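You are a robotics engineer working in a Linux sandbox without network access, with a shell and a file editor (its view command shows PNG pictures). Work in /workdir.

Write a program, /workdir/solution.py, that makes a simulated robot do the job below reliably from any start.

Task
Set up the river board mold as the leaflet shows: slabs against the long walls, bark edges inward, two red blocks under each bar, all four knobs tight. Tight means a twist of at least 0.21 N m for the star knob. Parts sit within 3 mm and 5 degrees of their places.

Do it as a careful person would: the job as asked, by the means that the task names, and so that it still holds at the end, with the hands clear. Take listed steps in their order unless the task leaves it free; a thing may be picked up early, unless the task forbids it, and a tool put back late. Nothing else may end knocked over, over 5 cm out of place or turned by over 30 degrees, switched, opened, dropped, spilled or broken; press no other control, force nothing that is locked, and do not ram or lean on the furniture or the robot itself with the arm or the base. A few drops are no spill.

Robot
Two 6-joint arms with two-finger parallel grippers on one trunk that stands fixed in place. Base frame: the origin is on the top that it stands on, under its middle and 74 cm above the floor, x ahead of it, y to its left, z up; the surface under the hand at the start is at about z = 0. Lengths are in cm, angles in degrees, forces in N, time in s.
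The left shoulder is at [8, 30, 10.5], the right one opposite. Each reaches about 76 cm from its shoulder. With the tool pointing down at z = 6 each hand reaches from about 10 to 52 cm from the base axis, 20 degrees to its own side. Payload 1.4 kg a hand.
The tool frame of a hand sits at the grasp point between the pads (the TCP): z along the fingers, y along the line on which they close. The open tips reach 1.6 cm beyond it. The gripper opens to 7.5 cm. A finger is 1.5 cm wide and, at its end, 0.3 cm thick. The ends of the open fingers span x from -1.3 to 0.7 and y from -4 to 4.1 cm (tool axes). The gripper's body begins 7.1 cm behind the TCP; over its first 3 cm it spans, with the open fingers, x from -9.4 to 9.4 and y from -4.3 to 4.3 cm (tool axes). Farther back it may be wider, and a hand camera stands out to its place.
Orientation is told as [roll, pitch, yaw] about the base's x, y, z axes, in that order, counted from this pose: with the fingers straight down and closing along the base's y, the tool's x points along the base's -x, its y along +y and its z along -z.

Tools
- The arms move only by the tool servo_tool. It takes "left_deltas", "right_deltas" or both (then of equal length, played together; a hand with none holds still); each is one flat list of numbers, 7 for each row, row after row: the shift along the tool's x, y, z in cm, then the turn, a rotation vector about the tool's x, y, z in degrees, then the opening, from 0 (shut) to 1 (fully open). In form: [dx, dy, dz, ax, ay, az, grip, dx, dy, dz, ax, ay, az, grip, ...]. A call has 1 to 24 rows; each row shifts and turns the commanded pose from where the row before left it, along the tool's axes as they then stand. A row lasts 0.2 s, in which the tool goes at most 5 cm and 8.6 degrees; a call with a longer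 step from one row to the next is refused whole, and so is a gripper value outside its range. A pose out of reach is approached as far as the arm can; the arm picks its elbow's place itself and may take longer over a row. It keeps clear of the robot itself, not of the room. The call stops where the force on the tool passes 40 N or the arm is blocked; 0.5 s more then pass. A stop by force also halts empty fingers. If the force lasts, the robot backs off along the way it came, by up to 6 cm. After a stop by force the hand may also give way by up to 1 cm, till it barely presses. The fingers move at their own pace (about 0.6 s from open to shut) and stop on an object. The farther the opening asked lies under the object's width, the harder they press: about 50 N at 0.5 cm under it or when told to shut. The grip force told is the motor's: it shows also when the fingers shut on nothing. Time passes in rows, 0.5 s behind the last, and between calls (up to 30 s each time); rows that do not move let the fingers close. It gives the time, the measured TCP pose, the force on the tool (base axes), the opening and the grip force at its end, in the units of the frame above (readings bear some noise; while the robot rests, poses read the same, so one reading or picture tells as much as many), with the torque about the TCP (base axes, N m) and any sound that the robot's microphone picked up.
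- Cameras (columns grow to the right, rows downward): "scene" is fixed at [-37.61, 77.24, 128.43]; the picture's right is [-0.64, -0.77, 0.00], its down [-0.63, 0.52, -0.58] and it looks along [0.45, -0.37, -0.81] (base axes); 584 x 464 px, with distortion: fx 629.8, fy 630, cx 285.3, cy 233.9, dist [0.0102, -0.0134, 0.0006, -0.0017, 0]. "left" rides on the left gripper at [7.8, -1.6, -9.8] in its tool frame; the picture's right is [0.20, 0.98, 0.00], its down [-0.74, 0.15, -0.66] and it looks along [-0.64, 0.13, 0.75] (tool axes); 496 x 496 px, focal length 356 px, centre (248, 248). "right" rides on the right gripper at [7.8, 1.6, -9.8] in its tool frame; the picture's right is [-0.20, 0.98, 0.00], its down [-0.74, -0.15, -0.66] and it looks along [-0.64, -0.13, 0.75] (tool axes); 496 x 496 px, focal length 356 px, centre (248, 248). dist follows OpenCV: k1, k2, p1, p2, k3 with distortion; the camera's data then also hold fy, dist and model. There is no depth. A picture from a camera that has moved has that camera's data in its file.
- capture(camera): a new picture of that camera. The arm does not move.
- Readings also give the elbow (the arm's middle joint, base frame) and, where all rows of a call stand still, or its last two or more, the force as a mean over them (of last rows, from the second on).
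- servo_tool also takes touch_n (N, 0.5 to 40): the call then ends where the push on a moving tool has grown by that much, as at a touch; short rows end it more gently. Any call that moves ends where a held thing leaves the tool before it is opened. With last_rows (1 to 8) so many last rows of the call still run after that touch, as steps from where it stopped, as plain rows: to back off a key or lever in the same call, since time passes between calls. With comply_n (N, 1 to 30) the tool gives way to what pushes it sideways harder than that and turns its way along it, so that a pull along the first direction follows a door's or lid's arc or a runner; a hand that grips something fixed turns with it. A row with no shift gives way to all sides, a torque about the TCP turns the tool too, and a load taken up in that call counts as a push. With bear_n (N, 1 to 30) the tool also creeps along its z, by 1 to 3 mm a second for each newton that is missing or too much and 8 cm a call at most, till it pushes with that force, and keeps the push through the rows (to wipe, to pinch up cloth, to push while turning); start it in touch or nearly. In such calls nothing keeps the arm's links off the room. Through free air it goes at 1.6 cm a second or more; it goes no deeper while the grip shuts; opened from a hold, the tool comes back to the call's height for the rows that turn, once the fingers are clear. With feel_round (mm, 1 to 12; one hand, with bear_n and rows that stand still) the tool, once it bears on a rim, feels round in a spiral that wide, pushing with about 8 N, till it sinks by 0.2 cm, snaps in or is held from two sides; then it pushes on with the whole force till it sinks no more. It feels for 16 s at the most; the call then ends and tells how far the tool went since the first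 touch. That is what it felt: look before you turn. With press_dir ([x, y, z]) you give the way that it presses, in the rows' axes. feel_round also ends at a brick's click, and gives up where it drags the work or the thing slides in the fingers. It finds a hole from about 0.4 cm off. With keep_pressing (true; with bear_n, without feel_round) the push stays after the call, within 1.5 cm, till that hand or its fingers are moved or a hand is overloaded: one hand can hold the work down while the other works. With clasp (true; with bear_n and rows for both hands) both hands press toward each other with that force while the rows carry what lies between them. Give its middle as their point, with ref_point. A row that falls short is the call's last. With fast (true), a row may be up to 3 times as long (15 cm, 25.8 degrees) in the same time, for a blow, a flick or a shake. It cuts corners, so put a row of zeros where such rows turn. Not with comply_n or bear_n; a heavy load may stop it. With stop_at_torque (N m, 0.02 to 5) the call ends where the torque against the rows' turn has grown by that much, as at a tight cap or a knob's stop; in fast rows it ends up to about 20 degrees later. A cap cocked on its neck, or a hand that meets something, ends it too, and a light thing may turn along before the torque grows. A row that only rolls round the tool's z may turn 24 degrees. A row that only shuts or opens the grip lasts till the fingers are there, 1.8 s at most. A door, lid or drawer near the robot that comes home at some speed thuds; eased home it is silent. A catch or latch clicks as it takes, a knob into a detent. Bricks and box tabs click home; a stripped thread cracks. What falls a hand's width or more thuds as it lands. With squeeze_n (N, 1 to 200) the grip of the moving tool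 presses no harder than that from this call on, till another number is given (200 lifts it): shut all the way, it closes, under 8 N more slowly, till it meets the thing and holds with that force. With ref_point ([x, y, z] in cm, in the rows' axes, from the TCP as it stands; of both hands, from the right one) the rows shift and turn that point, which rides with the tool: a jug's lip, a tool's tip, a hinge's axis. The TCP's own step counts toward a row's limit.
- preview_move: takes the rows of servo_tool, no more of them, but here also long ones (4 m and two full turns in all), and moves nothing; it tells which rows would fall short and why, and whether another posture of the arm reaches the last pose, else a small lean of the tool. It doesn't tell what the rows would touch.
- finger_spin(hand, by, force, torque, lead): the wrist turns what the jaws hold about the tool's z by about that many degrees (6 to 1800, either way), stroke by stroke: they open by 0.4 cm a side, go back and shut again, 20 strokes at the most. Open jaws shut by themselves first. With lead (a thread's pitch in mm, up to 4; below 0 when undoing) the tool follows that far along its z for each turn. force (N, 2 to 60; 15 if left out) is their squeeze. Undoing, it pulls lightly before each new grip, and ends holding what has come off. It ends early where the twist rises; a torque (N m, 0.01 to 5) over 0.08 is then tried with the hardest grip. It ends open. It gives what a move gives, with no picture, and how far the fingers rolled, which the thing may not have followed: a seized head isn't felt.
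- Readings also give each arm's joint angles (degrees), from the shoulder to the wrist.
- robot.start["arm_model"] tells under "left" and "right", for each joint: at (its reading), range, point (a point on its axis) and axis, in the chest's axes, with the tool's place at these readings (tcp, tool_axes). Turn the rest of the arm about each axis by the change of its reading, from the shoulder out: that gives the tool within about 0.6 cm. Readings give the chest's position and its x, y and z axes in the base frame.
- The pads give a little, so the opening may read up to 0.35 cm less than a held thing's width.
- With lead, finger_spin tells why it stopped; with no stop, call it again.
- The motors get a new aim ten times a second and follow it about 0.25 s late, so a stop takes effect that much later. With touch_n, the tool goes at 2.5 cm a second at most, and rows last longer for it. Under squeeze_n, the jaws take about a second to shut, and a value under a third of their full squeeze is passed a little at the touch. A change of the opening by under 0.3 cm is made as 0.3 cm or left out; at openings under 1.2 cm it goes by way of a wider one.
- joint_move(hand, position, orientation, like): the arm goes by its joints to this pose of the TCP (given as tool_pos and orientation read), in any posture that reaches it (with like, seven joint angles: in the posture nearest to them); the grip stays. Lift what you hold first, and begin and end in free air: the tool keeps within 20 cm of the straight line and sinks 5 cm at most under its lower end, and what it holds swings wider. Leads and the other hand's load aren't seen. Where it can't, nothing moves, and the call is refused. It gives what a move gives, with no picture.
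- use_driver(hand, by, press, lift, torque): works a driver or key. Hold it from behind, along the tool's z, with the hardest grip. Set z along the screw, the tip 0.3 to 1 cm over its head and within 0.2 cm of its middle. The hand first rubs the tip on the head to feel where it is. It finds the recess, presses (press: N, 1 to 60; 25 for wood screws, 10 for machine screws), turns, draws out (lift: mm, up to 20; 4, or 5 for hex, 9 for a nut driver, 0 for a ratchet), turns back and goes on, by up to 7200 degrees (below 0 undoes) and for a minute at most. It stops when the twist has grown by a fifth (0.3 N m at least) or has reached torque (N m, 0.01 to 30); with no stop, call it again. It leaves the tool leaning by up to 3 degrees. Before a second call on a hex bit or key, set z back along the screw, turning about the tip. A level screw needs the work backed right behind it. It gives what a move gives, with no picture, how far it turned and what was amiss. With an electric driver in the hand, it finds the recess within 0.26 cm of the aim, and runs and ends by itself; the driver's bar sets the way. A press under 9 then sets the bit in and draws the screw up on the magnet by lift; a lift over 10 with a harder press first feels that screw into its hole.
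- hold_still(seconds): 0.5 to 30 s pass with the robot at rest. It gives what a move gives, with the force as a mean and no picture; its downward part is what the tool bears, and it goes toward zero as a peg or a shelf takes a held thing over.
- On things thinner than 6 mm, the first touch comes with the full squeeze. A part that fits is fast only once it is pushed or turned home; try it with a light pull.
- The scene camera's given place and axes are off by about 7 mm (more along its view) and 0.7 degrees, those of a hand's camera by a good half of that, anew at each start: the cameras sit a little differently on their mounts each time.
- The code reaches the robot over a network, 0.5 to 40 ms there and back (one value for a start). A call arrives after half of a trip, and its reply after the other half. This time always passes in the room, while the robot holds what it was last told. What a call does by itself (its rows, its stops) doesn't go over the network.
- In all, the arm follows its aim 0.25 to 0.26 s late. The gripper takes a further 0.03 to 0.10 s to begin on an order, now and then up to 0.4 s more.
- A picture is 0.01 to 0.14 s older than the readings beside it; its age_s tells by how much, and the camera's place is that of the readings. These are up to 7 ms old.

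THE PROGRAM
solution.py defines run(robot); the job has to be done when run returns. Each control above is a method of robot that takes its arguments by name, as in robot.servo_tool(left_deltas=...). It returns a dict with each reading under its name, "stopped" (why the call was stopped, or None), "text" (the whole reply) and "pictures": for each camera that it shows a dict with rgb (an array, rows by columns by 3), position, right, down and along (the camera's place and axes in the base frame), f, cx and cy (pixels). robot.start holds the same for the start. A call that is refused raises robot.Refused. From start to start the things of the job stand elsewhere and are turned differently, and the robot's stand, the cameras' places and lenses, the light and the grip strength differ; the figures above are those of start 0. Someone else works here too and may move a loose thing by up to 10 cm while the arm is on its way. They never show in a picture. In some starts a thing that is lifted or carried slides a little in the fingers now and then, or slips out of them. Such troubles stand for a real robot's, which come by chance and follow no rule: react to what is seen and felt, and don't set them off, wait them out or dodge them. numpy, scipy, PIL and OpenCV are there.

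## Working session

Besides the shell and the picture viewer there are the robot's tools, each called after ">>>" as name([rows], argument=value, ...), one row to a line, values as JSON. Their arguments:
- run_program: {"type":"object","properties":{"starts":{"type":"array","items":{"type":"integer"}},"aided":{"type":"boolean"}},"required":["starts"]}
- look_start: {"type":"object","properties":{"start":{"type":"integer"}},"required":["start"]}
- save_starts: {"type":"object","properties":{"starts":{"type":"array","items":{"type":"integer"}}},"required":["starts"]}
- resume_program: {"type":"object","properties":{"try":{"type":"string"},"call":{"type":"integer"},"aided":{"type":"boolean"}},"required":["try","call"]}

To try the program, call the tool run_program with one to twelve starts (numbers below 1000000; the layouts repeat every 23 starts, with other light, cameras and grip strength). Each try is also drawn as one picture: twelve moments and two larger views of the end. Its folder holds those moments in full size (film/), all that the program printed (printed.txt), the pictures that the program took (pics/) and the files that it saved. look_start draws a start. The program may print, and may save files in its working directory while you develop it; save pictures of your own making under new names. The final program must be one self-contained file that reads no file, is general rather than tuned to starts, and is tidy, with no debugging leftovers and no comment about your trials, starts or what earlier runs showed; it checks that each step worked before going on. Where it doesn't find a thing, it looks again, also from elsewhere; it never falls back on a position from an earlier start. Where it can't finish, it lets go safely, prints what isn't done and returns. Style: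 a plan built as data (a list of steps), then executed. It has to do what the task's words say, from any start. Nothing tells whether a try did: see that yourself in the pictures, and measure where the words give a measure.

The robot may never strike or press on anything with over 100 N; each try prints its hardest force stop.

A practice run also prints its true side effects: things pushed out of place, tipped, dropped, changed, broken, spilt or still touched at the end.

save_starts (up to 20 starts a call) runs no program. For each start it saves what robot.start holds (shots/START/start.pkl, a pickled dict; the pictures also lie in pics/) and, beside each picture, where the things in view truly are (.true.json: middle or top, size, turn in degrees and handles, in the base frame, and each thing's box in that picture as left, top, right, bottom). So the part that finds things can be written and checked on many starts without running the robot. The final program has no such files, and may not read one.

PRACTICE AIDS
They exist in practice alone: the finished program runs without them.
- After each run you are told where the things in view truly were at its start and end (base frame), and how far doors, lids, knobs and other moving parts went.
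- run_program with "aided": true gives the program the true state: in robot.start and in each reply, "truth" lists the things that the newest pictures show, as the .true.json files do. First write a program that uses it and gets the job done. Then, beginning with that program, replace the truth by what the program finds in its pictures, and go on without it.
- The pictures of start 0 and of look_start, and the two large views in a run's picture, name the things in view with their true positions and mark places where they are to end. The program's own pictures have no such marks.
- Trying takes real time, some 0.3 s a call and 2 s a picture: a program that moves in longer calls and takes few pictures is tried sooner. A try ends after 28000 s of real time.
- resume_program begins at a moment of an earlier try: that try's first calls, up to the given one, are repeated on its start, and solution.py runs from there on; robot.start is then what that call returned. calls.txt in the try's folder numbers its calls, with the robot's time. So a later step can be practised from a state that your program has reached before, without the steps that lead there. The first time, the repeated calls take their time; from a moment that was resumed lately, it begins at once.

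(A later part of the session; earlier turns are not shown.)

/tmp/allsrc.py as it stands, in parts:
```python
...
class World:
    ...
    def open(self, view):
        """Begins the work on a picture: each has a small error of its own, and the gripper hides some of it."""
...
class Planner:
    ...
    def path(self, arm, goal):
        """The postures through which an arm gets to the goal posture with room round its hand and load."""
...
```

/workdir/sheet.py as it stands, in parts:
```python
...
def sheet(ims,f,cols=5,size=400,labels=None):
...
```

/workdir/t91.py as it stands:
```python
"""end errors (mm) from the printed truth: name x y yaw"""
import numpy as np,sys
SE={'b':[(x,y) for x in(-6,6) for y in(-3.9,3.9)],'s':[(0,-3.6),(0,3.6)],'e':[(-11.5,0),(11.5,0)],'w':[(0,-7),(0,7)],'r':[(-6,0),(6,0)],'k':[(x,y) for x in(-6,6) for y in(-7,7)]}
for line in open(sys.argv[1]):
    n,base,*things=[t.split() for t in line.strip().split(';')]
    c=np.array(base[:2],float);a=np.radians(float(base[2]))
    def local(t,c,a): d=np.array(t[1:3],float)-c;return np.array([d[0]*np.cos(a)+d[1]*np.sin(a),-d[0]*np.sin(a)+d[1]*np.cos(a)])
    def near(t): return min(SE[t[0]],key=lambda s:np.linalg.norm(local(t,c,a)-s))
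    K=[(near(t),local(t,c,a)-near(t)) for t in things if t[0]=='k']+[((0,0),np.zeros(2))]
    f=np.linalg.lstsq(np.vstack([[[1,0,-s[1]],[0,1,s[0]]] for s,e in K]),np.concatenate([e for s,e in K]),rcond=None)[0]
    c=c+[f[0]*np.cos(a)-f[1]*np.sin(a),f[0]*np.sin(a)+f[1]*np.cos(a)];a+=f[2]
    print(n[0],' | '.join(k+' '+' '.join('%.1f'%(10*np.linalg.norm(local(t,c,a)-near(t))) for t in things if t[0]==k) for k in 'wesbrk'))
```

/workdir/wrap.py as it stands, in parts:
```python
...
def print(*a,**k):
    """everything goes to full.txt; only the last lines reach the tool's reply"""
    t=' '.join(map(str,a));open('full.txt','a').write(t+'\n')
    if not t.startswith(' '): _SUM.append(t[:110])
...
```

```bash
cd /workdir && grep -n "KNOB_TORQUE\|THREAD\b\|TWIST_STEP =" solution.py | head; ls | head -150 | tr '\n' ' '; echo; grep -n "open(\|np.load\|pickle\|import \|truth\|start [0-9]" solution.py; grep -n "print(" solution.py
```

```text
1005:TWIST_STEP = rad(7.5)
1264:KNOB_TORQUE, THREAD = 0.3, 6 * 2 * np.pi
1708:        stop = arm.play(aims, stop_at_torque=KNOB_TORQUE)
1755:        while part.turned < 2 * THREAD:
1768:        if part.turned < 0.8 * THREAD and self.inspect(part, goal)[0][2] > 0.3:
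__pycache__ build.sh collect.py dev.py e1.py e2.py e3.py e4.py e5.py e6.py e7.py e8.py ed.py end051.txt end053.txt final_v1.py final_v2.py frames.pkl kin.py lg.sh m1.py m2.py pics rp.py runs sheet.py shots solution.py src src_bak1 src_bak2 src_bak3 src_bak4 src_bak5 src_bak6 src_bak7 src_bak8 src_bak9 start0 t1.py t10.py t11.py t12.py t13.py t14.py t15.py t16.py t17.py t18.py t19.py t2.py t20.py t21.py t22.py t23.py t24.py t25.py t26.py t27.py t28.py t29.py t3.py t30.py t31.py t32.py t33.py t34.py t35.py t36.py t37.py t38.py t39.py t4.py t40.py t41.py t42.py t43.py t44.py t45.py t46.py t47.py t48.py t49.py t5.py t50.py t51.py t52.py t53.py t54.py t55.py t56.py t57.py t58.py t59.py t6.py t60.py t61.py t62.py t63.py t64.py t65.py t66.py t67.py t68.py t69.py t7.py t70.py t71.py t72.py t73.py t74.py t75.py t76.py t77.py t78.py t79.py t8.py t80.py t81.py t82.py t83.py t84.py t85.py t86.py t9.py t90.py t91.py t92.py t93.py tab.py tri.py view wrap.py x1.py x10.py x11.py x12.py x13.py x14.py x15.py x2.py x3.py x4.py x5.py x6.py x7.py x8.py x9.py x_survey.py 
5:import functools
6:import itertools
7:from collections import namedtuple
9:import cv2
10:import numpy as np
11:from scipy.spatial.transform import Rotation
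507:    def open(self, view):
661:        self.open(view)
981:        self.world.open(view)
1300:            world.open(view)
1309:        world.open(view)
1492:                    print("While clearing a hand:", trouble)
1816:            print(f"Trouble with the {part.kind}: {trouble}")
1830:        print("Trouble:", trouble)
1832:    print("Not done: " + "; ".join(step.name for step in steps) if steps else "The mold is set up.")
```

View /workdir/runs/053_start222/film/11_1919s.png

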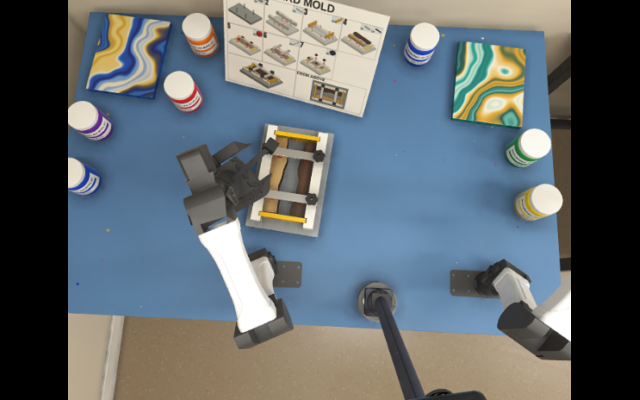

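>>> run_program(starts=[224,225,226,227,228,229,230,231,232,233,238])

```text
start 224: the program ran to its end; ended at 1739 s after 1106 calls; force stops 0; side effects: none; picture: runs/054_start224/film.png
truly, at the start (base frame, cm): mold base middle [32.3, 27.4, 3.8], turned 166.0 degrees; long white wall middle [23.4, 48.8, 1.5], turned -1.0 degrees; yellow end wall middle [35.8, 72.6, 1.5], turned -85.0 degrees; clamp bar middle [35.7, 62.4, 0.5], turned -83.0 degrees; long white wall middle [31.4, 55.2, 1.5], turned -4.0 degrees; yellow end wall middle [41.9, 66.7, 1.5], turned -90.0 degrees; clamp bar middle [36.6, -2.9, 0.5], turned -91.0 degrees; dark walnut slab middle [35.9, 10.0, 0.9], turned 178.0 degrees; pale maple slab middle [29.9, 3.4, 0.9], turned -178.0 degrees; red block middle [10.3, -5.2, 0.6], turned -107.0 degrees; red block middle [17.9, -3.9, 0.6], turned -121.0 degrees; red block middle [48.7, -2.9, 0.6], turned 98.0 degrees; red block middle [58.4, -5.8, 0.6], turned 164.0 degrees; star knob middle [5.0, 65.6, 1.0], turned 110.0 degrees; star knob middle [42.3, 77.6, 1.0], turned 101.0 degrees; star knob middle [28.4, -16.8, 1.0], turned -125.0 degrees
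truly, at the end (base frame, cm): mold base middle [32.3, 27.4, 3.8], turned 166.0 degrees; long white wall middle [34.0, 34.3, 3.7], turned -14.0 degrees; yellow end wall middle [43.5, 24.5, 3.7], turned -14.0 degrees; clamp bar middle [26.5, 28.9, 5.7], turned -14.0 degrees; long white wall middle [30.7, 20.5, 3.7], turned 166.0 degrees; yellow end wall middle [21.1, 30.0, 3.7], turned -14.0 degrees; clamp bar middle [38.2, 26.0, 5.7], turned -14.0 degrees; dark walnut slab middle [33.0, 31.0, 3.1], turned -13.0 degrees; pale maple slab middle [31.4, 23.9, 3.1], turned 166.0 degrees; red block middle [25.6, 25.0, 4.6], turned -44.0 degrees; red block middle [27.4, 32.6, 4.6], turned -119.0 degrees; star knob middle [39.8, 32.8, 7.1], turned 156.0 degrees; star knob middle [24.8, 22.0, 7.1], turned 63.0 degrees; star knob middle [28.1, 35.6, 7.1], turned -77.0 degrees; star knob middle [36.5, 19.2, 7.1], turned 174.0 degrees; yellow paint jar middle [28.0, -32.0, 5.1], turned -112.0 degrees
The mold is set up.

start 225: the program ran to its end; ended at 1709 s after 1112 calls; force stops 0; side effects: none; picture: runs/054_start225/film.png
truly, at the start (base frame, cm): mold base middle [31.8, 30.1, 3.8], turned 2.0 degrees; long white wall middle [31.2, 44.4, 1.5], turned 2.0 degrees; yellow end wall middle [5.7, 47.7, 1.5], turned -38.0 degrees; clamp bar middle [30.7, 56.9, 0.5], turned -92.0 degrees; long white wall middle [32.7, 51.5, 1.5], turned 4.0 degrees; yellow end wall middle [35.3, 67.5, 1.5], turned 19.0 degrees; clamp bar middle [33.8, -10.1, 0.5], turned -91.0 degrees; dark walnut slab middle [24.4, 5.4, 0.9], turned 5.0 degrees; pale maple slab middle [27.3, -2.1, 0.9], turned 180.0 degrees; red block middle [17.2, -9.6, 0.6], turned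 -95.0 degrees; red block middle [36.6, -22.7, 0.6], turned 115.0 degrees; red block middle [53.5, -1.5, 0.6], turned 21.0 degrees; star knob middle [4.9, 67.7, 1.0], turned -169.0 degrees; star knob middle [19.4, 62.6, 1.0], turned -97.0 degrees; star knob middle [19.4, -21.9, 1.0], turned 46.0 degrees; star knob middle [28.7, -27.7, 1.0], turned 162.0 degrees
truly, at the end (base frame, cm): mold base middle [31.8, 30.1, 3.8], turned 2.0 degrees; long white wall middle [32.1, 23.1, 3.7], turned -178.0 degrees; yellow end wall middle [43.3, 30.5, 3.7], turned -178.0 degrees; clamp bar middle [37.8, 30.3, 5.7], turned 2.0 degrees; long white wall middle [31.6, 37.2, 3.7], turned 2.0 degrees; yellow end wall middle [20.3, 29.6, 3.7], turned 2.0 degrees; clamp bar middle [25.8, 29.9, 5.7], turned 1.0 degrees; dark walnut slab middle [31.7, 33.8, 3.1], turned 2.0 degrees; pale maple slab middle [31.7, 26.5, 3.1], turned -178.0 degrees; red block middle [37.9, 26.5, 4.6], turned -38.0 degrees; red block middle [25.6, 33.7, 4.6], turned 177.0 degrees; red block middle [25.9, 26.0, 4.6], turned 28.0 degrees; red block middle [37.6, 34.4, 4.6], turned -67.0 degrees; star knob middle [37.5, 37.3, 7.1], turned -132.0 degrees; star knob middle [38.0, 23.3, 7.1], turned -92.0 degrees; star knob middle [25.6, 36.9, 7.1], turned 108.0 degrees
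Trouble with the long wall: the left arm was stopped: stopped in row 6 (left hand): the held thing left the tool; the commanded pose is now the measured one
The mold is set up.

start 226: the program ran to its end; ended at 1699 s after 1120 calls; force stops 0; side effects: none; picture: runs/054_start226/film.png
truly, at the start (base frame, cm): mold base middle [33.5, 30.4, 3.8], turned 79.0 degrees; long white wall middle [33.5, 51.1, 1.5], turned 1.0 degrees; yellow end wall middle [10.6, 64.7, 1.5], turned -53.0 degrees; clamp bar middle [35.6, 62.6, 0.5], turned -91.0 degrees; long white wall middle [34.2, 56.4, 1.5], turned -178.0 degrees; yellow end wall middle [36.2, 76.7, 1.5], turned -6.0 degrees; clamp bar middle [38.0, -5.4, 0.5], turned -83.0 degrees; dark walnut slab middle [32.4, 9.1, 0.9], turned -180.0 degrees; pale maple slab middle [31.4, 2.0, 0.9], turned 180.0 degrees; red block middle [13.0, -1.6, 0.6], turned -139.0 degrees; red block middle [25.9, -3.4, 0.6], turned -72.0 degrees; red block middle [33.0, -13.6, 0.6], turned -58.0 degrees; red block middle [40.8, -14.6, 0.6], turned 17.0 degrees; star knob middle [22.1, 69.7, 1.0], turned 172.0 degrees; star knob middle [25.6, 78.4, 1.0], turned 172.0 degrees; star knob middle [19.3, -12.6, 1.0], turned 102.0 degrees
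truly, at the end (base frame, cm): mold base middle [33.5, 30.4, 3.8], turned 79.0 degrees; long white wall middle [40.4, 28.9, 3.7], turned -101.0 degrees; yellow end wall middle [35.7, 41.7, 3.7], turned -101.0 degrees; clamp bar middle [34.7, 36.3, 5.7], turned -101.0 degrees; long white wall middle [26.5, 31.7, 3.7], turned 79.0 degrees; yellow end wall middle [31.2, 19.1, 3.7], turned -101.0 degrees; clamp bar middle [32.4, 24.4, 5.7], turned -101.0 degrees; dark walnut slab middle [37.1, 29.6, 3.1], turned -101.0 degrees; pale maple slab middle [29.9, 31.2, 3.1], turned 79.0 degrees; red block middle [31.0, 37.0, 4.6], turned -31.0 degrees; red block middle [28.6, 25.2, 4.6], turned -85.0 degrees; red block middle [36.1, 23.7, 4.6], turned -69.0 degrees; star knob middle [41.5, 34.9, 7.1], turned 135.0 degrees; star knob middle [27.8, 37.6, 7.1], turned 164.0 degrees; star knob middle [25.5, 25.8, 7.1], turned 12.0 degrees; yellow paint jar middle [28.0, -32.0, 5.1], turned -112.0 degrees
Trouble with the block: the block is off its place
The mold is set up.

start 227: the program ran to its end; ended at 1657 s after 1017 calls; force stops 0; side effects: none; picture: runs/054_start227/film.png
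truly, at the start (base frame, cm): mold base middle [37.8, 30.9, 3.8], turned -88.0 degrees; long white wall middle [36.2, 51.6, 1.5], turned -3.0 degrees; yellow end wall middle [38.2, 60.4, 1.5], turned -89.0 degrees; clamp bar middle [32.0, 64.8, 0.5], turned -92.0 degrees; long white wall middle [35.0, 56.5, 1.5], turned 0.0 degrees; yellow end wall middle [46.3, 73.2, 1.5], turned -162.0 degrees; clamp bar middle [42.5, -4.0, 0.5], turned -98.0 degrees; dark walnut slab middle [34.7, 10.9, 0.9], turned -178.0 degrees; pale maple slab middle [41.4, 3.3, 0.9], turned -179.0 degrees; red block middle [21.8, -1.8, 0.6], turned 173.0 degrees; red block middle [31.2, -9.2, 0.6], turned -104.0 degrees; red block middle [26.4, -0.5, 0.6], turned -52.0 degrees; star knob middle [19.6, 76.8, 1.0], turned 101.0 degrees; star knob middle [28.3, 80.1, 1.0], turned 170.0 degrees; star knob middle [15.6, -20.4, 1.0], turned -176.0 degrees; star knob middle [46.8, -19.7, 1.0], turned 158.0 degrees
truly, at the end (base frame, cm): mold base middle [37.8, 30.9, 3.8], turned -88.0 degrees; long white wall middle [30.7, 30.6, 3.7], turned 92.0 degrees; yellow end wall middle [37.6, 42.5, 3.7], turned -87.0 degrees; clamp bar middle [38.1, 25.0, 5.7], turned -88.0 degrees; long white wall middle [44.9, 31.2, 3.7], turned -88.0 degrees; yellow end wall middle [38.2, 19.4, 3.7], turned 92.0 degrees; clamp bar middle [37.5, 36.8, 5.7], turned -88.0 degrees; dark walnut slab middle [41.5, 31.0, 3.1], turned -88.0 degrees; pale maple slab middle [34.2, 30.8, 3.1], turned 92.0 degrees; red block middle [34.1, 24.7, 4.6], turned 176.0 degrees; red block middle [42.0, 25.0, 4.6], turned -100.0 degrees; red block middle [41.5, 37.1, 4.6], turned -17.0 degrees; red block middle [33.7, 36.8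, 4.6], turned -49.0 degrees; star knob middle [44.6, 37.2, 7.1], turned 58.0 degrees; star knob middle [31.0, 24.7, 7.1], turned -168.0 degrees; star knob middle [30.6, 36.7, 7.1], turned 95.0 degrees
The mold is set up.

start 228: the program ran to its end; ended at 1667 s after 1154 calls; force stops 0; side effects: none; picture: runs/054_start228/film.png
truly, at the start (base frame, cm): mold base middle [32.1, 27.5, 3.8], turned -178.0 degrees; long white wall middle [33.9, 42.5, 1.5], turned 1.0 degrees; yellow end wall middle [9.4, 64.5, 1.5], turned 96.0 degrees; clamp bar middle [23.2, 55.9, 0.5], turned -83.0 degrees; long white wall middle [30.0, 49.0, 1.5], turned -5.0 degrees; yellow end wall middle [36.9, 66.5, 1.5], turned 24.0 degrees; clamp bar middle [40.2, -4.8, 0.5], turned -88.0 degrees; dark walnut slab middle [38.2, 12.4, 0.9], turned -175.0 degrees; pale maple slab middle [34.4, 2.3, 0.9], turned -172.0 degrees; red block middle [21.4, -10.9, 0.6], turned 84.0 degrees; red block middle [16.1, -1.4, 0.6], turned -74.0 degrees; red block middle [33.0, -13.0, 0.6], turned 89.0 degrees; red block middle [53.7, -3.4, 0.6], turned -38.0 degrees; star knob middle [15.9, 76.3, 1.0], turned -75.0 degrees; star knob middle [28.9, 81.7, 1.0], turned -136.0 degrees; star knob middle [9.1, -13.5, 1.0], turned -148.0 degrees
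truly, at the end (base frame, cm): mold base middle [32.1, 27.5, 3.8], turned -178.0 degrees; long white wall middle [31.9, 34.6, 3.7], turned 2.0 degrees; yellow end wall middle [43.7, 27.8, 3.7], turned 2.0 degrees; clamp bar middle [26.1, 27.2, 5.7], turned -178.0 degrees; long white wall middle [32.4, 20.4, 3.7], turned -178.0 degrees; yellow end wall middle [20.6, 27.0, 3.7], turned -178.0 degrees; clamp bar middle [38.1, 27.8, 5.7], turned 2.0 degrees; dark walnut slab middle [32.2, 23.8, 3.1], turned -178.0 degrees; pale maple slab middle [32.2, 31.1, 3.1], turned 2.0 degrees; red block middle [38.2, 23.7, 4.6], turned -4.0 degrees; red block middle [26.2, 23.5, 4.6], turned -11.0 degrees; red block middle [25.9, 31.2, 4.6], turned 152.0 degrees; red block middle [38.1, 31.6, 4.6], turned -126.0 degrees; star knob middle [25.9, 34.3, 7.1], turned -30.0 degrees; star knob middle [38.3, 20.7, 7.1], turned 110.0 degrees; star knob middle [26.4, 20.3, 7.1], turned -124.0 degrees
The mold is set up.

start 229: the program ran to its end; ended at 1737 s after 1044 calls; force stops 0; side effects: none; picture: runs/054_start229/film.png
truly, at the start (base frame, cm): mold base middle [34.2, 25.4, 3.8], turned 2.0 degrees; long white wall middle [29.7, 46.3, 1.5], turned 25.0 degrees; yellow end wall middle [8.6, 69.0, 1.5], turned 177.0 degrees; clamp bar middle [34.0, 64.4, 0.5], turned -89.0 degrees; long white wall middle [25.6, 57.1, 1.5], turned -1.0 degrees; yellow end wall middle [38.4, 77.6, 1.5], turned 175.0 degrees; clamp bar middle [32.3, -8.4, 0.5], turned 73.0 degrees; dark walnut slab middle [33.5, 9.9, 0.9], turned -178.0 degrees; pale maple slab middle [42.3, 1.2, 0.9], turned 168.0 degrees; red block middle [21.6, -1.4, 0.6], turned -96.0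 degrees; red block middle [20.1, -6.0, 0.6], turned 122.0 degrees; red block middle [37.3, -19.7, 0.6], turned -162.0 degrees; red block middle [30.7, -19.7, 0.6], turned 116.0 degrees; star knob middle [24.5, 72.5, 1.0], turned 114.0 degrees; star knob middle [30.4, 74.4, 1.0], turned -102.0 degrees; star knob middle [19.9, -19.6, 1.0], turned -30.0 degrees
truly, at the end (base frame, cm): mold base middle [34.2, 25.4, 3.8], turned 2.0 degrees; long white wall middle [33.8, 32.4, 3.7], turned 2.0 degrees; yellow end wall middle [45.7, 25.9, 3.7], turned -177.0 degrees; clamp bar middle [40.2, 25.6, 5.7], turned 2.0 degrees; long white wall middle [34.5, 18.3, 3.7], turned -178.0 degrees; yellow end wall middle [22.7, 25.0, 3.7], turned 3.0 degrees; clamp bar middle [28.2, 25.1, 5.7], turned 2.0 degrees; dark walnut slab middle [34.1, 29.0, 3.1], turned 2.0 degrees; pale maple slab middle [34.2, 21.7, 3.1], turned -178.0 degrees; red block middle [40.0, 29.5, 4.6], turned -93.0 degrees; star knob middle [40.5, 18.6, 7.1], turned 126.0 degrees; star knob middle [39.9, 32.6, 7.1], turned 149.0 degrees; star knob middle [28.5, 18.1, 7.1], turned -1.0 degrees; star knob middle [27.9, 32.1, 7.1], turned -94.0 degrees; yellow paint jar middle [28.0, -32.0, 5.1], turned -112.0 degrees; green paint jar middle [43.0, -30.0, 5.1], turned -96.0 degrees
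Trouble with the walnut slab: the left arm was stopped: stopped in row 4 (left hand): the held thing left the tool; the commanded pose is now the measured one
The mold is set up.

start 230: the program ran to its end; ended at 1614 s after 1020 calls; force stops 0; side effects: none; picture: runs/054_start230/film.png
truly, at the start (base frame, cm): mold base middle [34.3, 31.3, 3.8], turned -9.0 degrees; long white wall middle [40.1, 49.8, 1.5], turned -1.0 degrees; yellow end wall middle [12.4, 55.2, 1.5], turned -136.0 degrees; clamp bar middle [40.6, 63.4, 0.5], turned -98.0 degrees; long white wall middle [38.4, 56.7, 1.5], turned 0.0 degrees; yellow end wall middle [41.0, 72.5, 1.5], turned -83.0 degrees; clamp bar middle [37.0, -4.3, 0.5], turned 91.0 degrees; dark walnut slab middle [42.8, 12.7, 0.9], turned -178.0 degrees; pale maple slab middle [34.6, 2.2, 0.9], turned -179.0 degrees; red block middle [11.8, 1.2, 0.6], turned -50.0 degrees; red block middle [19.7, -2.1, 0.6], turned 27.0 degrees; red block middle [37.9, -14.1, 0.6], turned -108.0 degrees; red block middle [49.2, -5.6, 0.6], turned -107.0 degrees; star knob middle [24.9, 76.4, 1.0], turned 14.0 degrees; star knob middle [25.9, 71.1, 1.0], turned 168.0 degrees; star knob middle [24.4, -15.7, 1.0], turned -61.0 degrees
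truly, at the end (base frame, cm): mold base middle [34.3, 31.3, 3.8], turned -9.0 degrees; long white wall middle [35.5, 38.2, 3.7], turned -9.0 degrees; yellow end wall middle [23.0, 33.0, 3.7], turned 171.0 degrees; clamp bar middle [28.4, 32.1, 5.7], turned -9.0 degrees; long white wall middle [33.3, 24.3, 3.7], turned 171.0 degrees; yellow end wall middle [45.8, 29.5, 3.7], turned -9.0 degrees; clamp bar middle [40.3, 30.4, 5.7], turned 171.0 degrees; dark walnut slab middle [34.8, 34.9, 3.1], turned -9.0 degrees; pale maple slab middle [33.8, 27.6, 3.1], turned 171.0 degrees; red block middle [27.9, 28.2, 4.6], turned 108.0 degrees; red block middle [40.8, 34.2, 4.6], turned -40.0 degrees; star knob middle [27.3, 25.3, 7.1], turned 114.0 degrees; star knob middle [41.3, 37.3, 7.1], turned 176.0 degrees; star knob middle [29.5, 39.1, 7.1], turned -6.0 degrees; star knob middle [39.2, 23.4, 7.1], turned 86.0 degrees; yellow paint jar middle [28.0, -32.0, 5.1], turned -112.0 degrees
The mold is set up.

start 231: the program ran to its end; ended at 1692 s after 1066 calls; force stops 1, the hardest at 40 N; side effects: none; picture: runs/054_start231/film.png
truly, at the start (base frame, cm): mold base middle [31.7, 29.6, 3.8], turned -86.0 degrees; long white wall middle [31.4, 50.7, 1.5], turned -1.0 degrees; yellow end wall middle [32.6, 72.9, 1.5], turned -81.0 degrees; clamp bar middle [35.3, 61.8, 0.5], turned -86.0 degrees; long white wall middle [37.7, 56.3, 1.5], turned 5.0 degrees; yellow end wall middle [39.5, 66.8, 1.5], turned -82.0 degrees; clamp bar middle [37.7, -3.7, 0.5], turned -88.0 degrees; dark walnut slab middle [31.9, 9.4, 0.9], turned -180.0 degrees; pale maple slab middle [35.0, 2.6, 0.9], turned 180.0 degrees; red block middle [20.9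, -6.3, 0.6], turned 102.0 degrees; red block middle [28.5, -14.6, 0.6], turned -113.0 degrees; red block middle [49.5, 3.7, 0.6], turned 85.0 degrees; red block middle [43.2, -15.1, 0.6], turned -48.0 degrees; star knob middle [23.0, 72.8, 1.0], turned -83.0 degrees; star knob middle [40.4, 80.3, 1.0], turned 66.0 degrees; star knob middle [11.8, -17.8, 1.0], turned -79.0 degrees
truly, at the end (base frame, cm): mold base middle [31.7, 29.6, 3.8], turned -86.0 degrees; long white wall middle [38.8, 30.1, 3.7], turned -86.0 degrees; yellow end wall middle [32.6, 18.1, 3.7], turned -86.0 degrees; clamp bar middle [32.1, 23.6, 5.7], turned -86.0 degrees; long white wall middle [24.7, 29.1, 3.7], turned 94.0 degrees; yellow end wall middle [30.8, 41.1, 3.7], turned -85.0 degrees; clamp bar middle [31.3, 35.7, 5.7], turned -86.0 degrees; dark walnut slab middle [28.1, 29.3, 3.1], turned 94.0 degrees; pale maple slab middle [35.4, 29.8, 3.1], turned -86.0 degrees; red block middle [27.4, 35.4, 4.6], turned 105.0 degrees; red block middle [28.2, 23.3, 4.6], turned -140.0 degrees; red block middle [36.0, 23.9, 4.6], turned 89.0 degrees; red block middle [35.2, 35.9, 4.6], turned -74.0 degrees; star knob middle [25.2, 23.1, 7.1], turned -55.0 degrees; star knob middle [24.3, 35.1, 7.1], turned 96.0 degrees; star knob middle [39.2, 24.2, 7.1], turned -45.0 degrees
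Trouble with the walnut slab: the left arm was stopped: stopped in row 1 (left hand): the force on the tool passed its limit at 40 N (the readings are from after the stop); the commanded pose is now the measured one
The mold is set up.

start 232: the program ran to its end; ended at 1564 s after 1000 calls; force stops 0; side effects: none; picture: runs/054_start232/film.png
truly, at the start (base frame, cm): mold base middle [28.5, 32.9, 3.8], turned 1.0 degrees; long white wall middle [32.1, 49.8, 1.5], turned 10.0 degrees; yellow end wall middle [21.3, 74.2, 1.5], turned 74.0 degrees; clamp bar middle [28.6, 63.6, 0.5], turned -96.0 degrees; long white wall middle [38.9, 57.5, 1.5], turned -3.0 degrees; clamp bar middle [40.1, -4.6, 0.5], turned -99.0 degrees; dark walnut slab middle [35.4, 16.1, 0.9], turned -176.0 degrees; pale maple slab middle [23.4, 3.2, 0.9], turned 2.0 degrees; red block middle [21.5, -5.3, 0.6], turned -102.0 degrees; red block middle [14.1, -8.4, 0.6], turned 38.0 degrees; red block middle [40.5, -13.0, 0.6], turned -112.0 degrees; red block middle [44.9, -11.3, 0.6], turned 176.0 degrees; star knob middle [24.5, 81.7, 1.0], turned 168.0 degrees; star knob middle [31.3, 77.2, 1.0], turned 39.0 degrees; star knob middle [19.8, -15.7, 1.0], turned 147.0 degrees; star knob middle [29.1, -14.6, 1.0], turned 91.0 degrees
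truly, at the end (base frame, cm): mold base middle [28.5, 32.9, 3.8], turned 2.0 degrees; long white wall middle [28.3, 40.0, 3.7], turned 2.0 degrees; yellow end wall middle [40.1, 33.2, 3.7], turned 2.0 degrees; clamp bar middle [22.5, 32.7, 5.7], turned 1.0 degrees; long white wall middle [28.7, 25.8, 3.7], turned -178.0 degrees; yellow end wall middle [17.0, 32.7, 3.7], turned 2.0 degrees; clamp bar middle [34.5, 33.1, 5.7], turned 1.0 degrees; dark walnut slab middle [28.6, 29.3, 3.1], turned -178.0 degrees; pale maple slab middle [28.6, 36.6, 3.1], turned 2.0 degrees; red block middle [34.4, 36.9, 4.6], turned 170.0 degrees; red block middle [22.4, 36.5, 4.6], turned -50.0 degrees; red block middle [34.5, 29.2, 4.6], turned -21.0 degrees; star knob middle [34.3, 40.1, 7.1], turned -137.0 degrees; star knob middle [34.7, 26.1, 7.1], turned 70.0 degrees; star knob middle [22.7, 25.8, 7.1], turned 171.0 degrees; star knob middle [22.3, 39.8, 7.1], turned -14.0 degrees
The mold is set up.

start 233: the program ran to its end; ended at 1601 s after 1030 calls; force stops 0; side effects: none; picture: runs/054_start233/film.png
truly, at the start (base frame, cm): mold base middle [29.0, 34.6, 3.8], turned -175.0 degrees; long white wall middle [33.6, 50.4, 1.5], turned 2.0 degrees; yellow end wall middle [16.6, 65.8, 1.5], turned 84.0 degrees; clamp bar middle [39.3, 63.1, 0.5], turned -96.0 degrees; long white wall middle [30.3, 56.4, 1.5], turned 1.0 degrees; yellow end wall middle [36.9, 69.3, 1.5], turned -99.0 degrees; clamp bar middle [38.4, -2.7, 0.5], turned -88.0 degrees; dark walnut slab middle [42.7, 11.3, 0.9], turned -1.0 degrees; pale maple slab middle [38.5, 3.1, 0.9], turned -177.0 degrees; red block middle [18.5, -6.9, 0.6], turned 156.0 degrees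; red block middle [15.0, 0.2, 0.6], turned 121.0 degrees; red block middle [38.2, -13.4, 0.6], turned -56.0 degrees; red block middle [44.7, -15.0, 0.6], turned -164.0 degrees; star knob middle [8.2, 74.3, 1.0], turned 150.0 degrees; star knob middle [21.2, 74.4, 1.0], turned 62.0 degrees; star knob middle [6.4, -8.8, 1.0], turned 159.0 degrees
truly, at the end (base frame, cm): mold base middle [29.0, 34.6, 3.8], turned -175.0 degrees; long white wall middle [28.3, 41.7, 3.7], turned 5.0 degrees; yellow end wall middle [40.5, 35.7, 3.7], turned 6.0 degrees; clamp bar middle [35.0, 35.1, 5.7], turned 5.0 degrees; long white wall middle [29.7, 27.6, 3.7], turned -175.0 degrees; yellow end wall middle [17.5, 33.5, 3.7], turned 6.0 degrees; clamp bar middle [23.0, 34.0, 5.7], turned 5.0 degrees; dark walnut slab middle [28.6, 38.3, 3.1], turned 5.0 degrees; pale maple slab middle [29.2, 31.0, 3.1], turned -175.0 degrees; red block middle [35.3, 31.3, 4.6], turned -110.0 degrees; red block middle [22.6, 37.8, 4.6], turned 6.0 degrees; red block middle [34.5, 39.0, 4.6], turned -141.0 degrees; red block middle [23.3, 30.2, 4.6], turned -129.0 degrees; star knob middle [23.7, 27.1, 7.1], turned -165.0 degrees; star knob middle [35.6, 28.2, 7.1], turned -41.0 degrees; star knob middle [22.4, 41.0, 7.1], turned -129.0 degrees
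Trouble with the block: the block is off its place
The mold is set up.

start 238: the program ran to its end; ended at 1713 s after 1192 calls; force stops 0; side effects: none; picture: runs/054_start238/film.png
truly, at the start (base frame, cm): mold base middle [24.2, 26.9, 3.8], turned -87.0 degrees; long white wall middle [27.5, 46.3, 1.5], turned 2.0 degrees; yellow end wall middle [8.8, 57.3, 1.5], turned -59.0 degrees; clamp bar middle [34.8, 58.6, 0.5], turned -98.0 degrees; long white wall middle [31.6, 53.0, 1.5], turned -1.0 degrees; yellow end wall middle [37.9, 64.0, 1.5], turned -95.0 degrees; clamp bar middle [32.2, -9.2, 0.5], turned -94.0 degrees; dark walnut slab middle [30.6, 6.4, 0.9], turned -179.0 degrees; pale maple slab middle [34.3, -2.3, 0.9], turned 173.0 degrees; red block middle [10.7, 0.0, 0.6], turned 49.0 degrees; red block middle [14.9, -13.0, 0.6], turned -117.0 degrees; red block middle [23.8, -14.2, 0.6], turned -89.0 degrees; red block middle [30.0, -15.2, 0.6], turned 93.0 degrees; star knob middle [18.1, 64.6, 1.0], turned 163.0 degrees; star knob middle [5.1, -9.3, 1.0], turned -62.0 degrees; green paint jar middle [38.0, -35.0, 5.1], turned -96.0 degrees
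truly, at the end (base frame, cm): mold base middle [24.1, 26.9, 3.8], turned -87.0 degrees; long white wall middle [31.2, 27.3, 3.7], turned -87.0 degrees; yellow end wall middle [24.8, 15.4, 3.7], turned -87.0 degrees; clamp bar middle [23.9, 33.0, 5.7], turned -87.0 degrees; long white wall middle [17.1, 26.6, 3.7], turned 93.0 degrees; yellow end wall middle [23.6, 38.5, 3.7], turned -87.0 degrees; clamp bar middle [24.4, 21.0, 5.7], turned -88.0 degrees; dark walnut slab middle [27.8, 27.1, 3.1], turned -87.0 degrees; pale maple slab middle [20.5, 26.8, 3.1], turned 93.0 degrees; red block middle [20.6, 20.7, 4.6], turned 172.0 degrees; red block middle [27.7, 33.0, 4.6], turned -55.0 degrees; red block middle [28.3, 21.1, 4.6], turned 64.0 degrees; red block middle [20.0, 32.7, 4.6], turned -54.0 degrees; star knob middle [16.9, 32.6, 7.1], turned -131.0 degrees; star knob middle [17.4, 20.6, 7.1], turned -156.0 degrees; star knob middle [30.8, 33.3, 7.1], turned 29.0 degrees
The mold is set up.
```

```bash
cd /workdir && cat > end054.txt <<'E'
224;32.3 27.4 166;w 34.0 34.3;e 43.5 24.5;r 26.5 28.9;w 30.7 20.5;e 21.1 30.0;r 38.2 26.0;s 33.0 31.0;s 31.4 23.9;b 25.6 25.0;b 27.4 32.6;k 39.8 32.8;k 24.8 22.0;k 28.1 35.6;k 36.5 19.2
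225;31.8 30.1 2;w 32.1 23.1;e 43.3 30.5;r 37.8 30.3;w 31.6 37.2;e 20.3 29.6;r 25.8 29.9;s 31.7 33.8;s 31.7 26.5;b 37.9 26.5;b 25.6 33.7;b 25.9 26.0;b 37.6 34.4;k 37.5 37.3;k 38.0 23.3;k 25.6 36.9
226;33.5 30.4 79;w 40.4 28.9;e 35.7 41.7;r 34.7 36.3;w 26.5 31.7;e 31.2 19.1;r 32.4 24.4;s 37.1 29.6;s 29.9 31.2;b 31.0 37.0;b 28.6 25.2;b 36.1 23.7;k 41.5 34.9;k 27.8 37.6;k 25.5 25.8
227;37.8 30.9 -88;w 30.7 30.6;e 37.6 42.5;r 38.1 25.0;w 44.9 31.2;e 38.2 19.4;r 37.5 36.8;s 41.5 31.0;s 34.2 30.8;b 34.1 24.7;b 42.0 25.0;b 41.5 37.1;b 33.7 36.8;k 44.6 37.2;k 31.0 24.7;k 30.6 36.7
228;32.1 27.5 -178;w 31.9 34.6;e 43.7 27.8;r 26.1 27.2;w 32.4 20.4;e 20.6 27.0;r 38.1 27.8;s 32.2 23.8;s 32.2 31.1;b 38.2 23.7;b 26.2 23.5;b 25.9 31.2;b 38.1 31.6;k 25.9 34.3;k 38.3 20.7;k 26.4 20.3
229;34.2 25.4 2;w 33.8 32.4;e 45.7 25.9;r 40.2 25.6;w 34.5 18.3;e 22.7 25.0;r 28.2 25.1;s 34.1 29.0;s 34.2 21.7;b 40.0 29.5;k 40.5 18.6;k 39.9 32.6;k 28.5 18.1;k 27.9 32.1
230;34.3 31.3 -9;w 35.5 38.2;e 23.0 33.0;r 28.4 32.1;w 33.3 24.3;e 45.8 29.5;r 40.3 30.4;s 34.8 34.9;s 33.8 27.6;b 27.9 28.2;b 40.8 34.2;k 27.3 25.3;k 41.3 37.3;k 29.5 39.1;k 39.2 23.4
231;31.7 29.6 -86;w 38.8 30.1;e 32.6 18.1;r 32.1 23.6;w 24.7 29.1;e 30.8 41.1;r 31.3 35.7;s 28.1 29.3;s 35.4 29.8;b 27.4 35.4;b 28.2 23.3;b 36.0 23.9;b 35.2 35.9;k 25.2 23.1;k 24.3 35.1;k 39.2 24.2
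232;28.5 32.9 2;w 28.3 40.0;e 40.1 33.2;r 22.5 32.7;w 28.7 25.8;e 17.0 32.7;r 34.5 33.1;s 28.6 29.3;s 28.6 36.6;b 34.4 36.9;b 22.4 36.5;b 34.5 29.2;k 34.3 40.1;k 34.7 26.1;k 22.7 25.8;k 22.3 39.8
233;29.0 34.6 -175;w 28.3 41.7;e 40.5 35.7;r 35.0 35.1;w 29.7 27.6;e 17.5 33.5;r 23.0 34.0;s 28.6 38.3;s 29.2 31.0;b 35.3 31.3;b 22.6 37.8;b 34.5 39.0;b 23.3 30.2;k 23.7 27.1;k 35.6 28.2;k 22.4 41.0
238;24.1 26.9 -87;w 31.2 27.3;e 24.8 15.4;r 23.9 33.0;w 17.1 26.6;e 23.6 38.5;r 24.4 21.0;s 27.8 27.1;s 20.5 26.8;b 20.6 20.7;b 27.7 33.0;b 28.3 21.1;b 20.0 32.7;k 16.9 32.6;k 17.4 20.6;k 30.8 33.3
E
python3 t91.py end054.txt; cmp solution.py final_v2.py && cmp solution.py runs/054_start238/solution.py && echo same; grep -l "off its place" runs/05[34]_*/printed.txt | wc -l; grep -l "left the tool" runs/05[34]_*/printed.txt; grep -c "" runs/05[34]_*/printed.txt | tr '\n' ' '
```

```text
224 w 1.1 1.0 | e 2.0 1.0 | s 1.8 0.6 | b 0.5 0.2 | r 1.0 0.7 | k 0.3 0.3 0.1 0.1
225 w 0.9 1.1 | e 0.3 1.2 | s 1.1 2.0 | b 1.0 1.2 0.2 2.1 | r 0.2 0.1 | k 0.5 0.1 0.4
226 w 1.3 1.4 | e 0.4 1.1 | s 1.0 1.6 | b 1.7 0.7 0.9 | r 0.6 0.9 | k 0.3 0.2 0.2
227 w 1.4 1.1 | e 2.1 0.4 | s 1.2 0.1 | b 1.1 1.2 0.3 0.0 | r 1.1 1.6 | k 0.3 0.1 0.1
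228 w 1.1 1.2 | e 1.2 1.2 | s 1.1 2.0 | b 1.1 1.1 0.9 1.2 | r 1.0 1.0 | k 0.1 0.4 0.5
229 w 1.1 0.7 | e 0.5 1.3 | s 0.7 1.6 | b 0.3 | r 0.1 0.1 | k 0.2 0.1 0.1 0.1
230 w 1.0 0.8 | e 0.6 1.2 | s 1.0 1.3 | b 1.8 0.5 | r 1.0 0.7 | k 0.2 0.4 0.4 0.5
231 w 1.1 0.5 | e 0.7 0.5 | s 0.7 1.3 | b 0.9 1.1 0.9 0.5 | r 1.0 0.9 | k 0.2 0.3 0.3
232 w 0.6 1.4 | e 1.2 0.7 | s 0.4 2.1 | b 1.0 1.8 1.0 | r 0.8 0.0 | k 0.1 0.1 0.2 0.3
233 w 1.4 0.6 | e 0.5 0.7 | s 1.3 1.4 | b 0.5 1.5 1.3 1.0 | r 0.6 0.6 | k 0.3 0.3 0.3
238 w 0.9 0.3 | e 1.4 0.8 | s 0.8 0.4 | b 1.1 1.2 0.3 0.8 | r 1.0 0.6 | k 0.6 0.2 0.5
same
7
runs/053_start219/printed.txt
runs/054_start225/printed.txt
runs/054_start229/printed.txt
runs/053_start211/printed.txt:4 runs/053_start212/printed.txt:1 runs/053_start213/printed.txt:2 runs/053_start214/printed.txt:1 runs/053_start216/printed.txt:1 runs/053_start217/printed.txt:1 runs/053_start218/printed.txt:1 runs/053_start219/printed.txt:5 runs/053_start220/printed.txt:1 runs/053_start221/printed.txt:1 runs/053_start222/printed.txt:2 runs/053_start223/printed.txt:2 runs/054_start224/printed.txt:1 runs/054_start225/printed.txt:2 runs/054_start226/printed.txt:2 runs/054_start227/printed.txt:1 runs/054_start228/printed.txt:1 runs/054_start229/printed.txt:2 runs/054_start230/printed.txt:1 runs/054_start231/printed.txt:2 runs/054_start232/printed.txt:1 runs/054_start233/printed.txt:2 runs/054_start238/printed.txt:1 
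```

View /workdir/runs/054_start231/film.png

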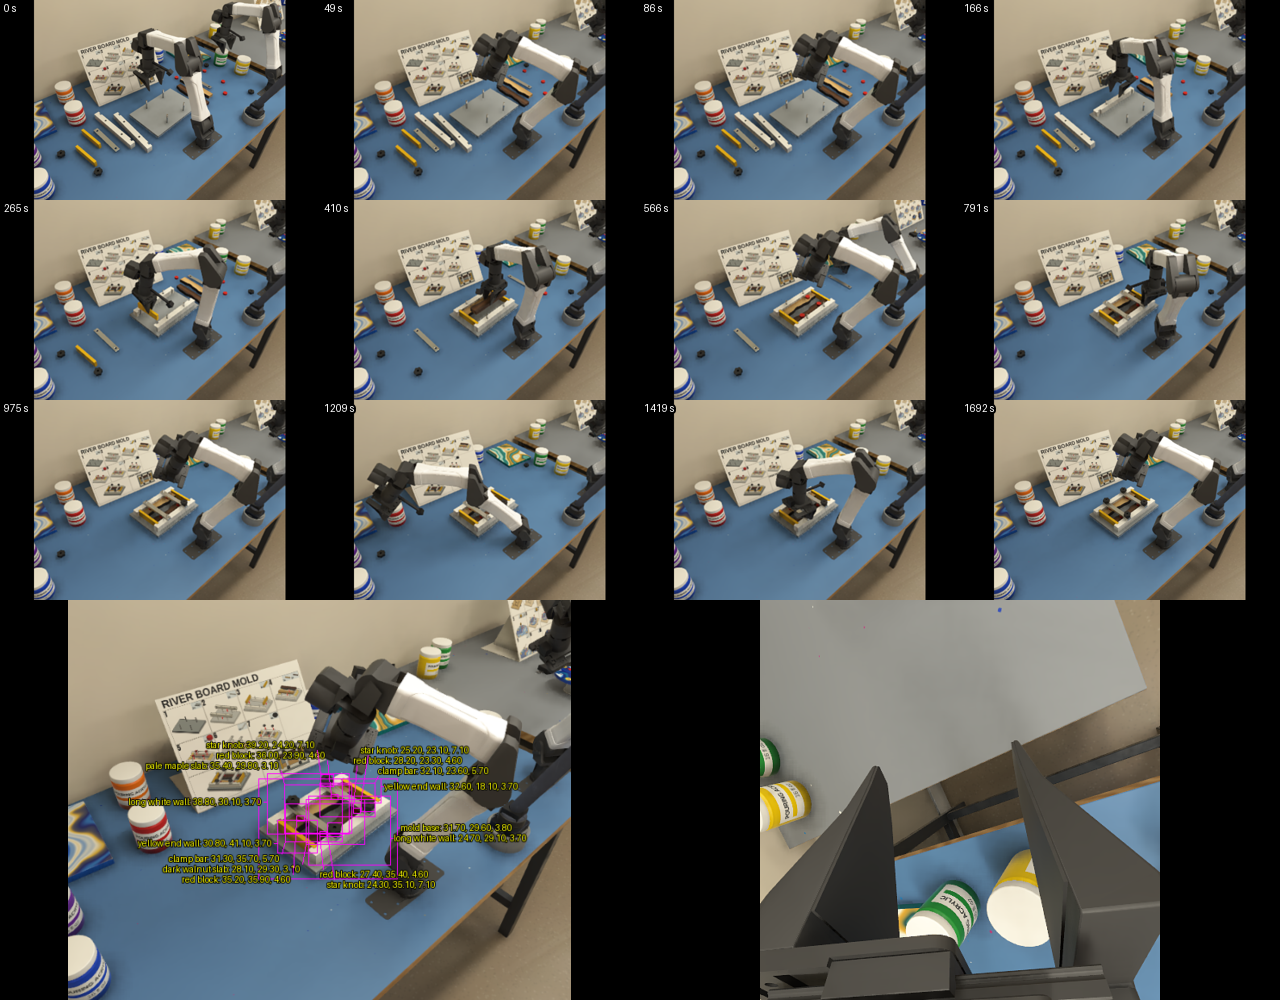

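```bash
cd /workdir && awk '$2>285 && $2<400' runs/054_start231/calls.txt | tr '\n' ';' | cut -c1-3500; echo; ls runs/054_start231/pics | grep png | sed -n 30,90p | tr '\n' ' '; cat sheet.py | head -20
```

```text
192 287.4 s servo_tool;193 287.4 s capture;194 288.8 s servo_tool;195 289.5 s servo_tool;196 290.2 s servo_tool;197 291.0 s servo_tool;198 291.7 s servo_tool;199 292.4 s servo_tool;200 294.6 s servo_tool;201 295.3 s servo_tool;202 296.0 s servo_tool;203 296.9 s servo_tool;204 297.6 s servo_tool;205 298.5 s servo_tool;206 299.7 s servo_tool;207 299.7 s capture;208 305.3 s servo_tool;209 306.4 s servo_tool;210 306.4 s capture;211 307.9 s servo_tool;212 308.6 s servo_tool;213 309.4 s servo_tool;214 310.1 s servo_tool;215 310.1 s capture;216 311.1 s servo_tool;217 311.8 s servo_tool;218 312.5 s servo_tool;219 312.5 s capture;220 313.4 s servo_tool;221 313.4 s capture;222 314.8 s servo_tool;223 315.5 s servo_tool;224 317.6 s servo_tool;225 320.0 s servo_tool;226 320.7 s servo_tool;227 320.7 s capture;228 321.6 s servo_tool;229 322.5 s servo_tool;230 323.4 s servo_tool;231 324.4 s servo_tool;232 324.4 s capture;233 327.9 s servo_tool;234 327.9 s capture;235 329.1 s servo_tool;236 330.8 s servo_tool;237 331.6 s servo_tool;238 332.3 s servo_tool;239 333.2 s servo_tool;240 334.2 s servo_tool;241 335.3 s servo_tool;242 337.9 s servo_tool;243 337.9 s capture;244 338.7 s servo_tool;245 340.4 s servo_tool;246 341.2 s servo_tool;247 342.1 s servo_tool;248 343.0 s servo_tool;249 343.1 s capture;250 347.4 s servo_tool;251 347.4 s capture;252 348.3 s servo_tool;253 349.0 s servo_tool;254 349.7 s servo_tool;255 350.5 s servo_tool;256 351.2 s servo_tool;257 351.2 s capture;258 352.7 s servo_tool;259 353.6 s servo_tool;260 354.4 s servo_tool;261 355.5 s servo_tool;262 355.5 s capture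;263 357.0 s servo_tool;264 357.8 s servo_tool;265 358.6 s servo_tool;266 359.3 s servo_tool;267 360.0 s servo_tool;268 360.8 s servo_tool;269 360.8 s capture;270 361.7 s servo_tool;271 362.5 s servo_tool;272 363.2 s servo_tool;273 363.9 s servo_tool;274 364.0 s capture;275 364.8 s servo_tool;276 365.6 s servo_tool;277 366.3 s servo_tool;278 367.0 s servo_tool;279 367.9 s servo_tool;280 367.9 s capture;281 369.4 s servo_tool;282 370.3 s servo_tool;283 371.4 s servo_tool;284 372.7 s servo_tool;285 372.7 s capture;286 379.0 s servo_tool;287 380.3 s servo_tool;288 381.0 s servo_tool;289 382.5 s servo_tool;290 383.2 s servo_tool;291 384.4 s servo_tool;292 385.1 s servo_tool;293 385.8 s servo_tool;294 386.9 s servo_tool;295 387.7 s servo_tool;296 388.4 s servo_tool;297 389.1 s servo_tool;298 389.9 s servo_tool;299 391.0 s servo_tool;300 392.0 s servo_tool;301 392.7 s servo_tool;302 392.7 s capture;303 398.4 s servo_tool;304 399.4 s servo_tool;305 399.4 s capture;

083_left.png 091_left.png 1004_right.png 100_left.png 1012_right.png 1022_left.png 1028_left.png 1030_left.png 1035_left.png 1042_left.png 1046_left.png 104_left.png 115_left.png 127_left.png 130_left.png 140_left.png 143_left.png 145_left.png 149_left.png 154_left.png 165_left.png 175_left.png 186_left.png 189_left.png 201_left.png 204_left.png 210_left.png 216_left.png 222_left.png 224_left.png 239_left.png 242_left.png 248_left.png 252_left.png 254_left.png 260_left.png 265_left.png 268_left.png 277_left.png 283_left.png 286_left.png 292_left.png 297_left.png 304_left.png 309_left.png 316_left.png 321_left.png 339_left.png 342_left.png 348_left.png 352_left.png 355_left.png 362_left.png 366_left.png 371_left.png 390_left.png 393_left.png 400_left.png 402_left.png 406_left.png 408_left.png from PIL import Image, ImageDraw
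import numpy as np
def sheet(ims,f,cols=5,size=400,labels=None):
    rows=(len(ims)+cols-1)//cols
    h=int(size*ims[0].shape[0]/ims[0].shape[1])
    W=Image.new('RGB',(size*cols,h*rows))
    for i,im in enumerate(ims):
        I=Image.fromarray(np.ascontiguousarray(im)).resize((size,h),Image.LANCZOS)
        ImageDraw.Draw(I).text((3,3),str(labels[i] if labels else i),fill=(255,255,0))
        W.paste(I,(size*(i%cols),h*(i//cols)))
    W.save(f)
```

```bash
cd /workdir && python3 -c "
import glob,os,numpy as np
from PIL import Image
from sheet import sheet
fs=sorted(glob.glob('runs/054_start231/pics/*_left.png'),key=lambda f:int(os.path.basename(f).split('_')[0]))
fs=[f for f in fs if 215<=int(os.path.basename(f).split('_')[0])<=372]
print(len(fs))
sheet([np.array(Image.open(f).convert('RGB')) for f in fs],'view/stop231.png',cols=7,size=230,labels=[os.path.basename(f)[:3] for f in fs])
"
```

```text
28
```

View /workdir/view/stop231.png

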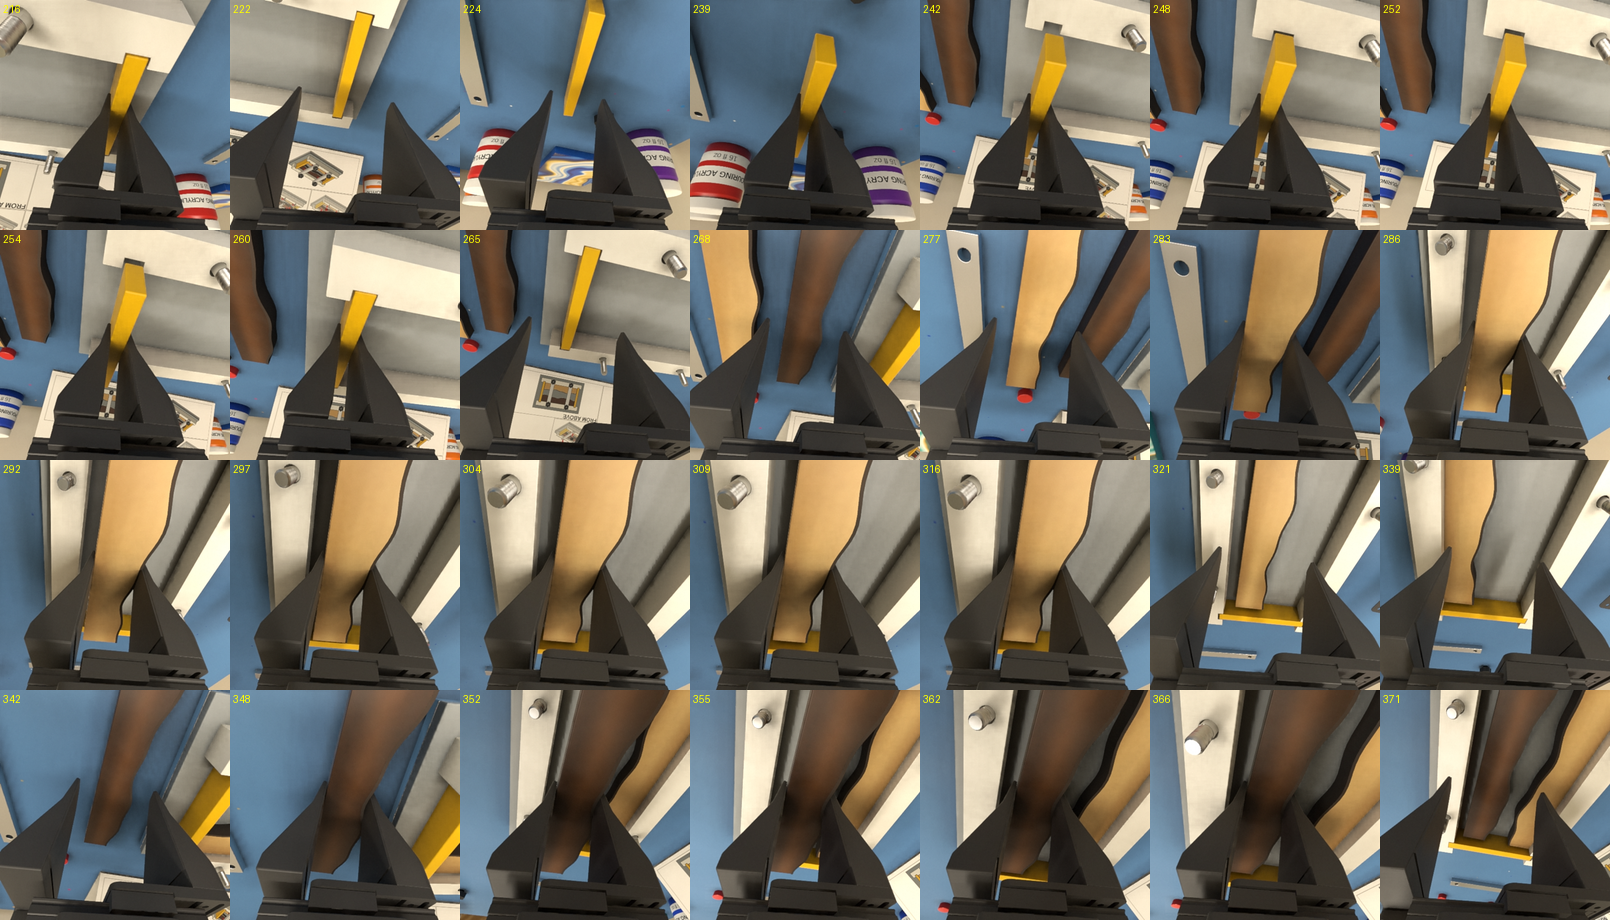

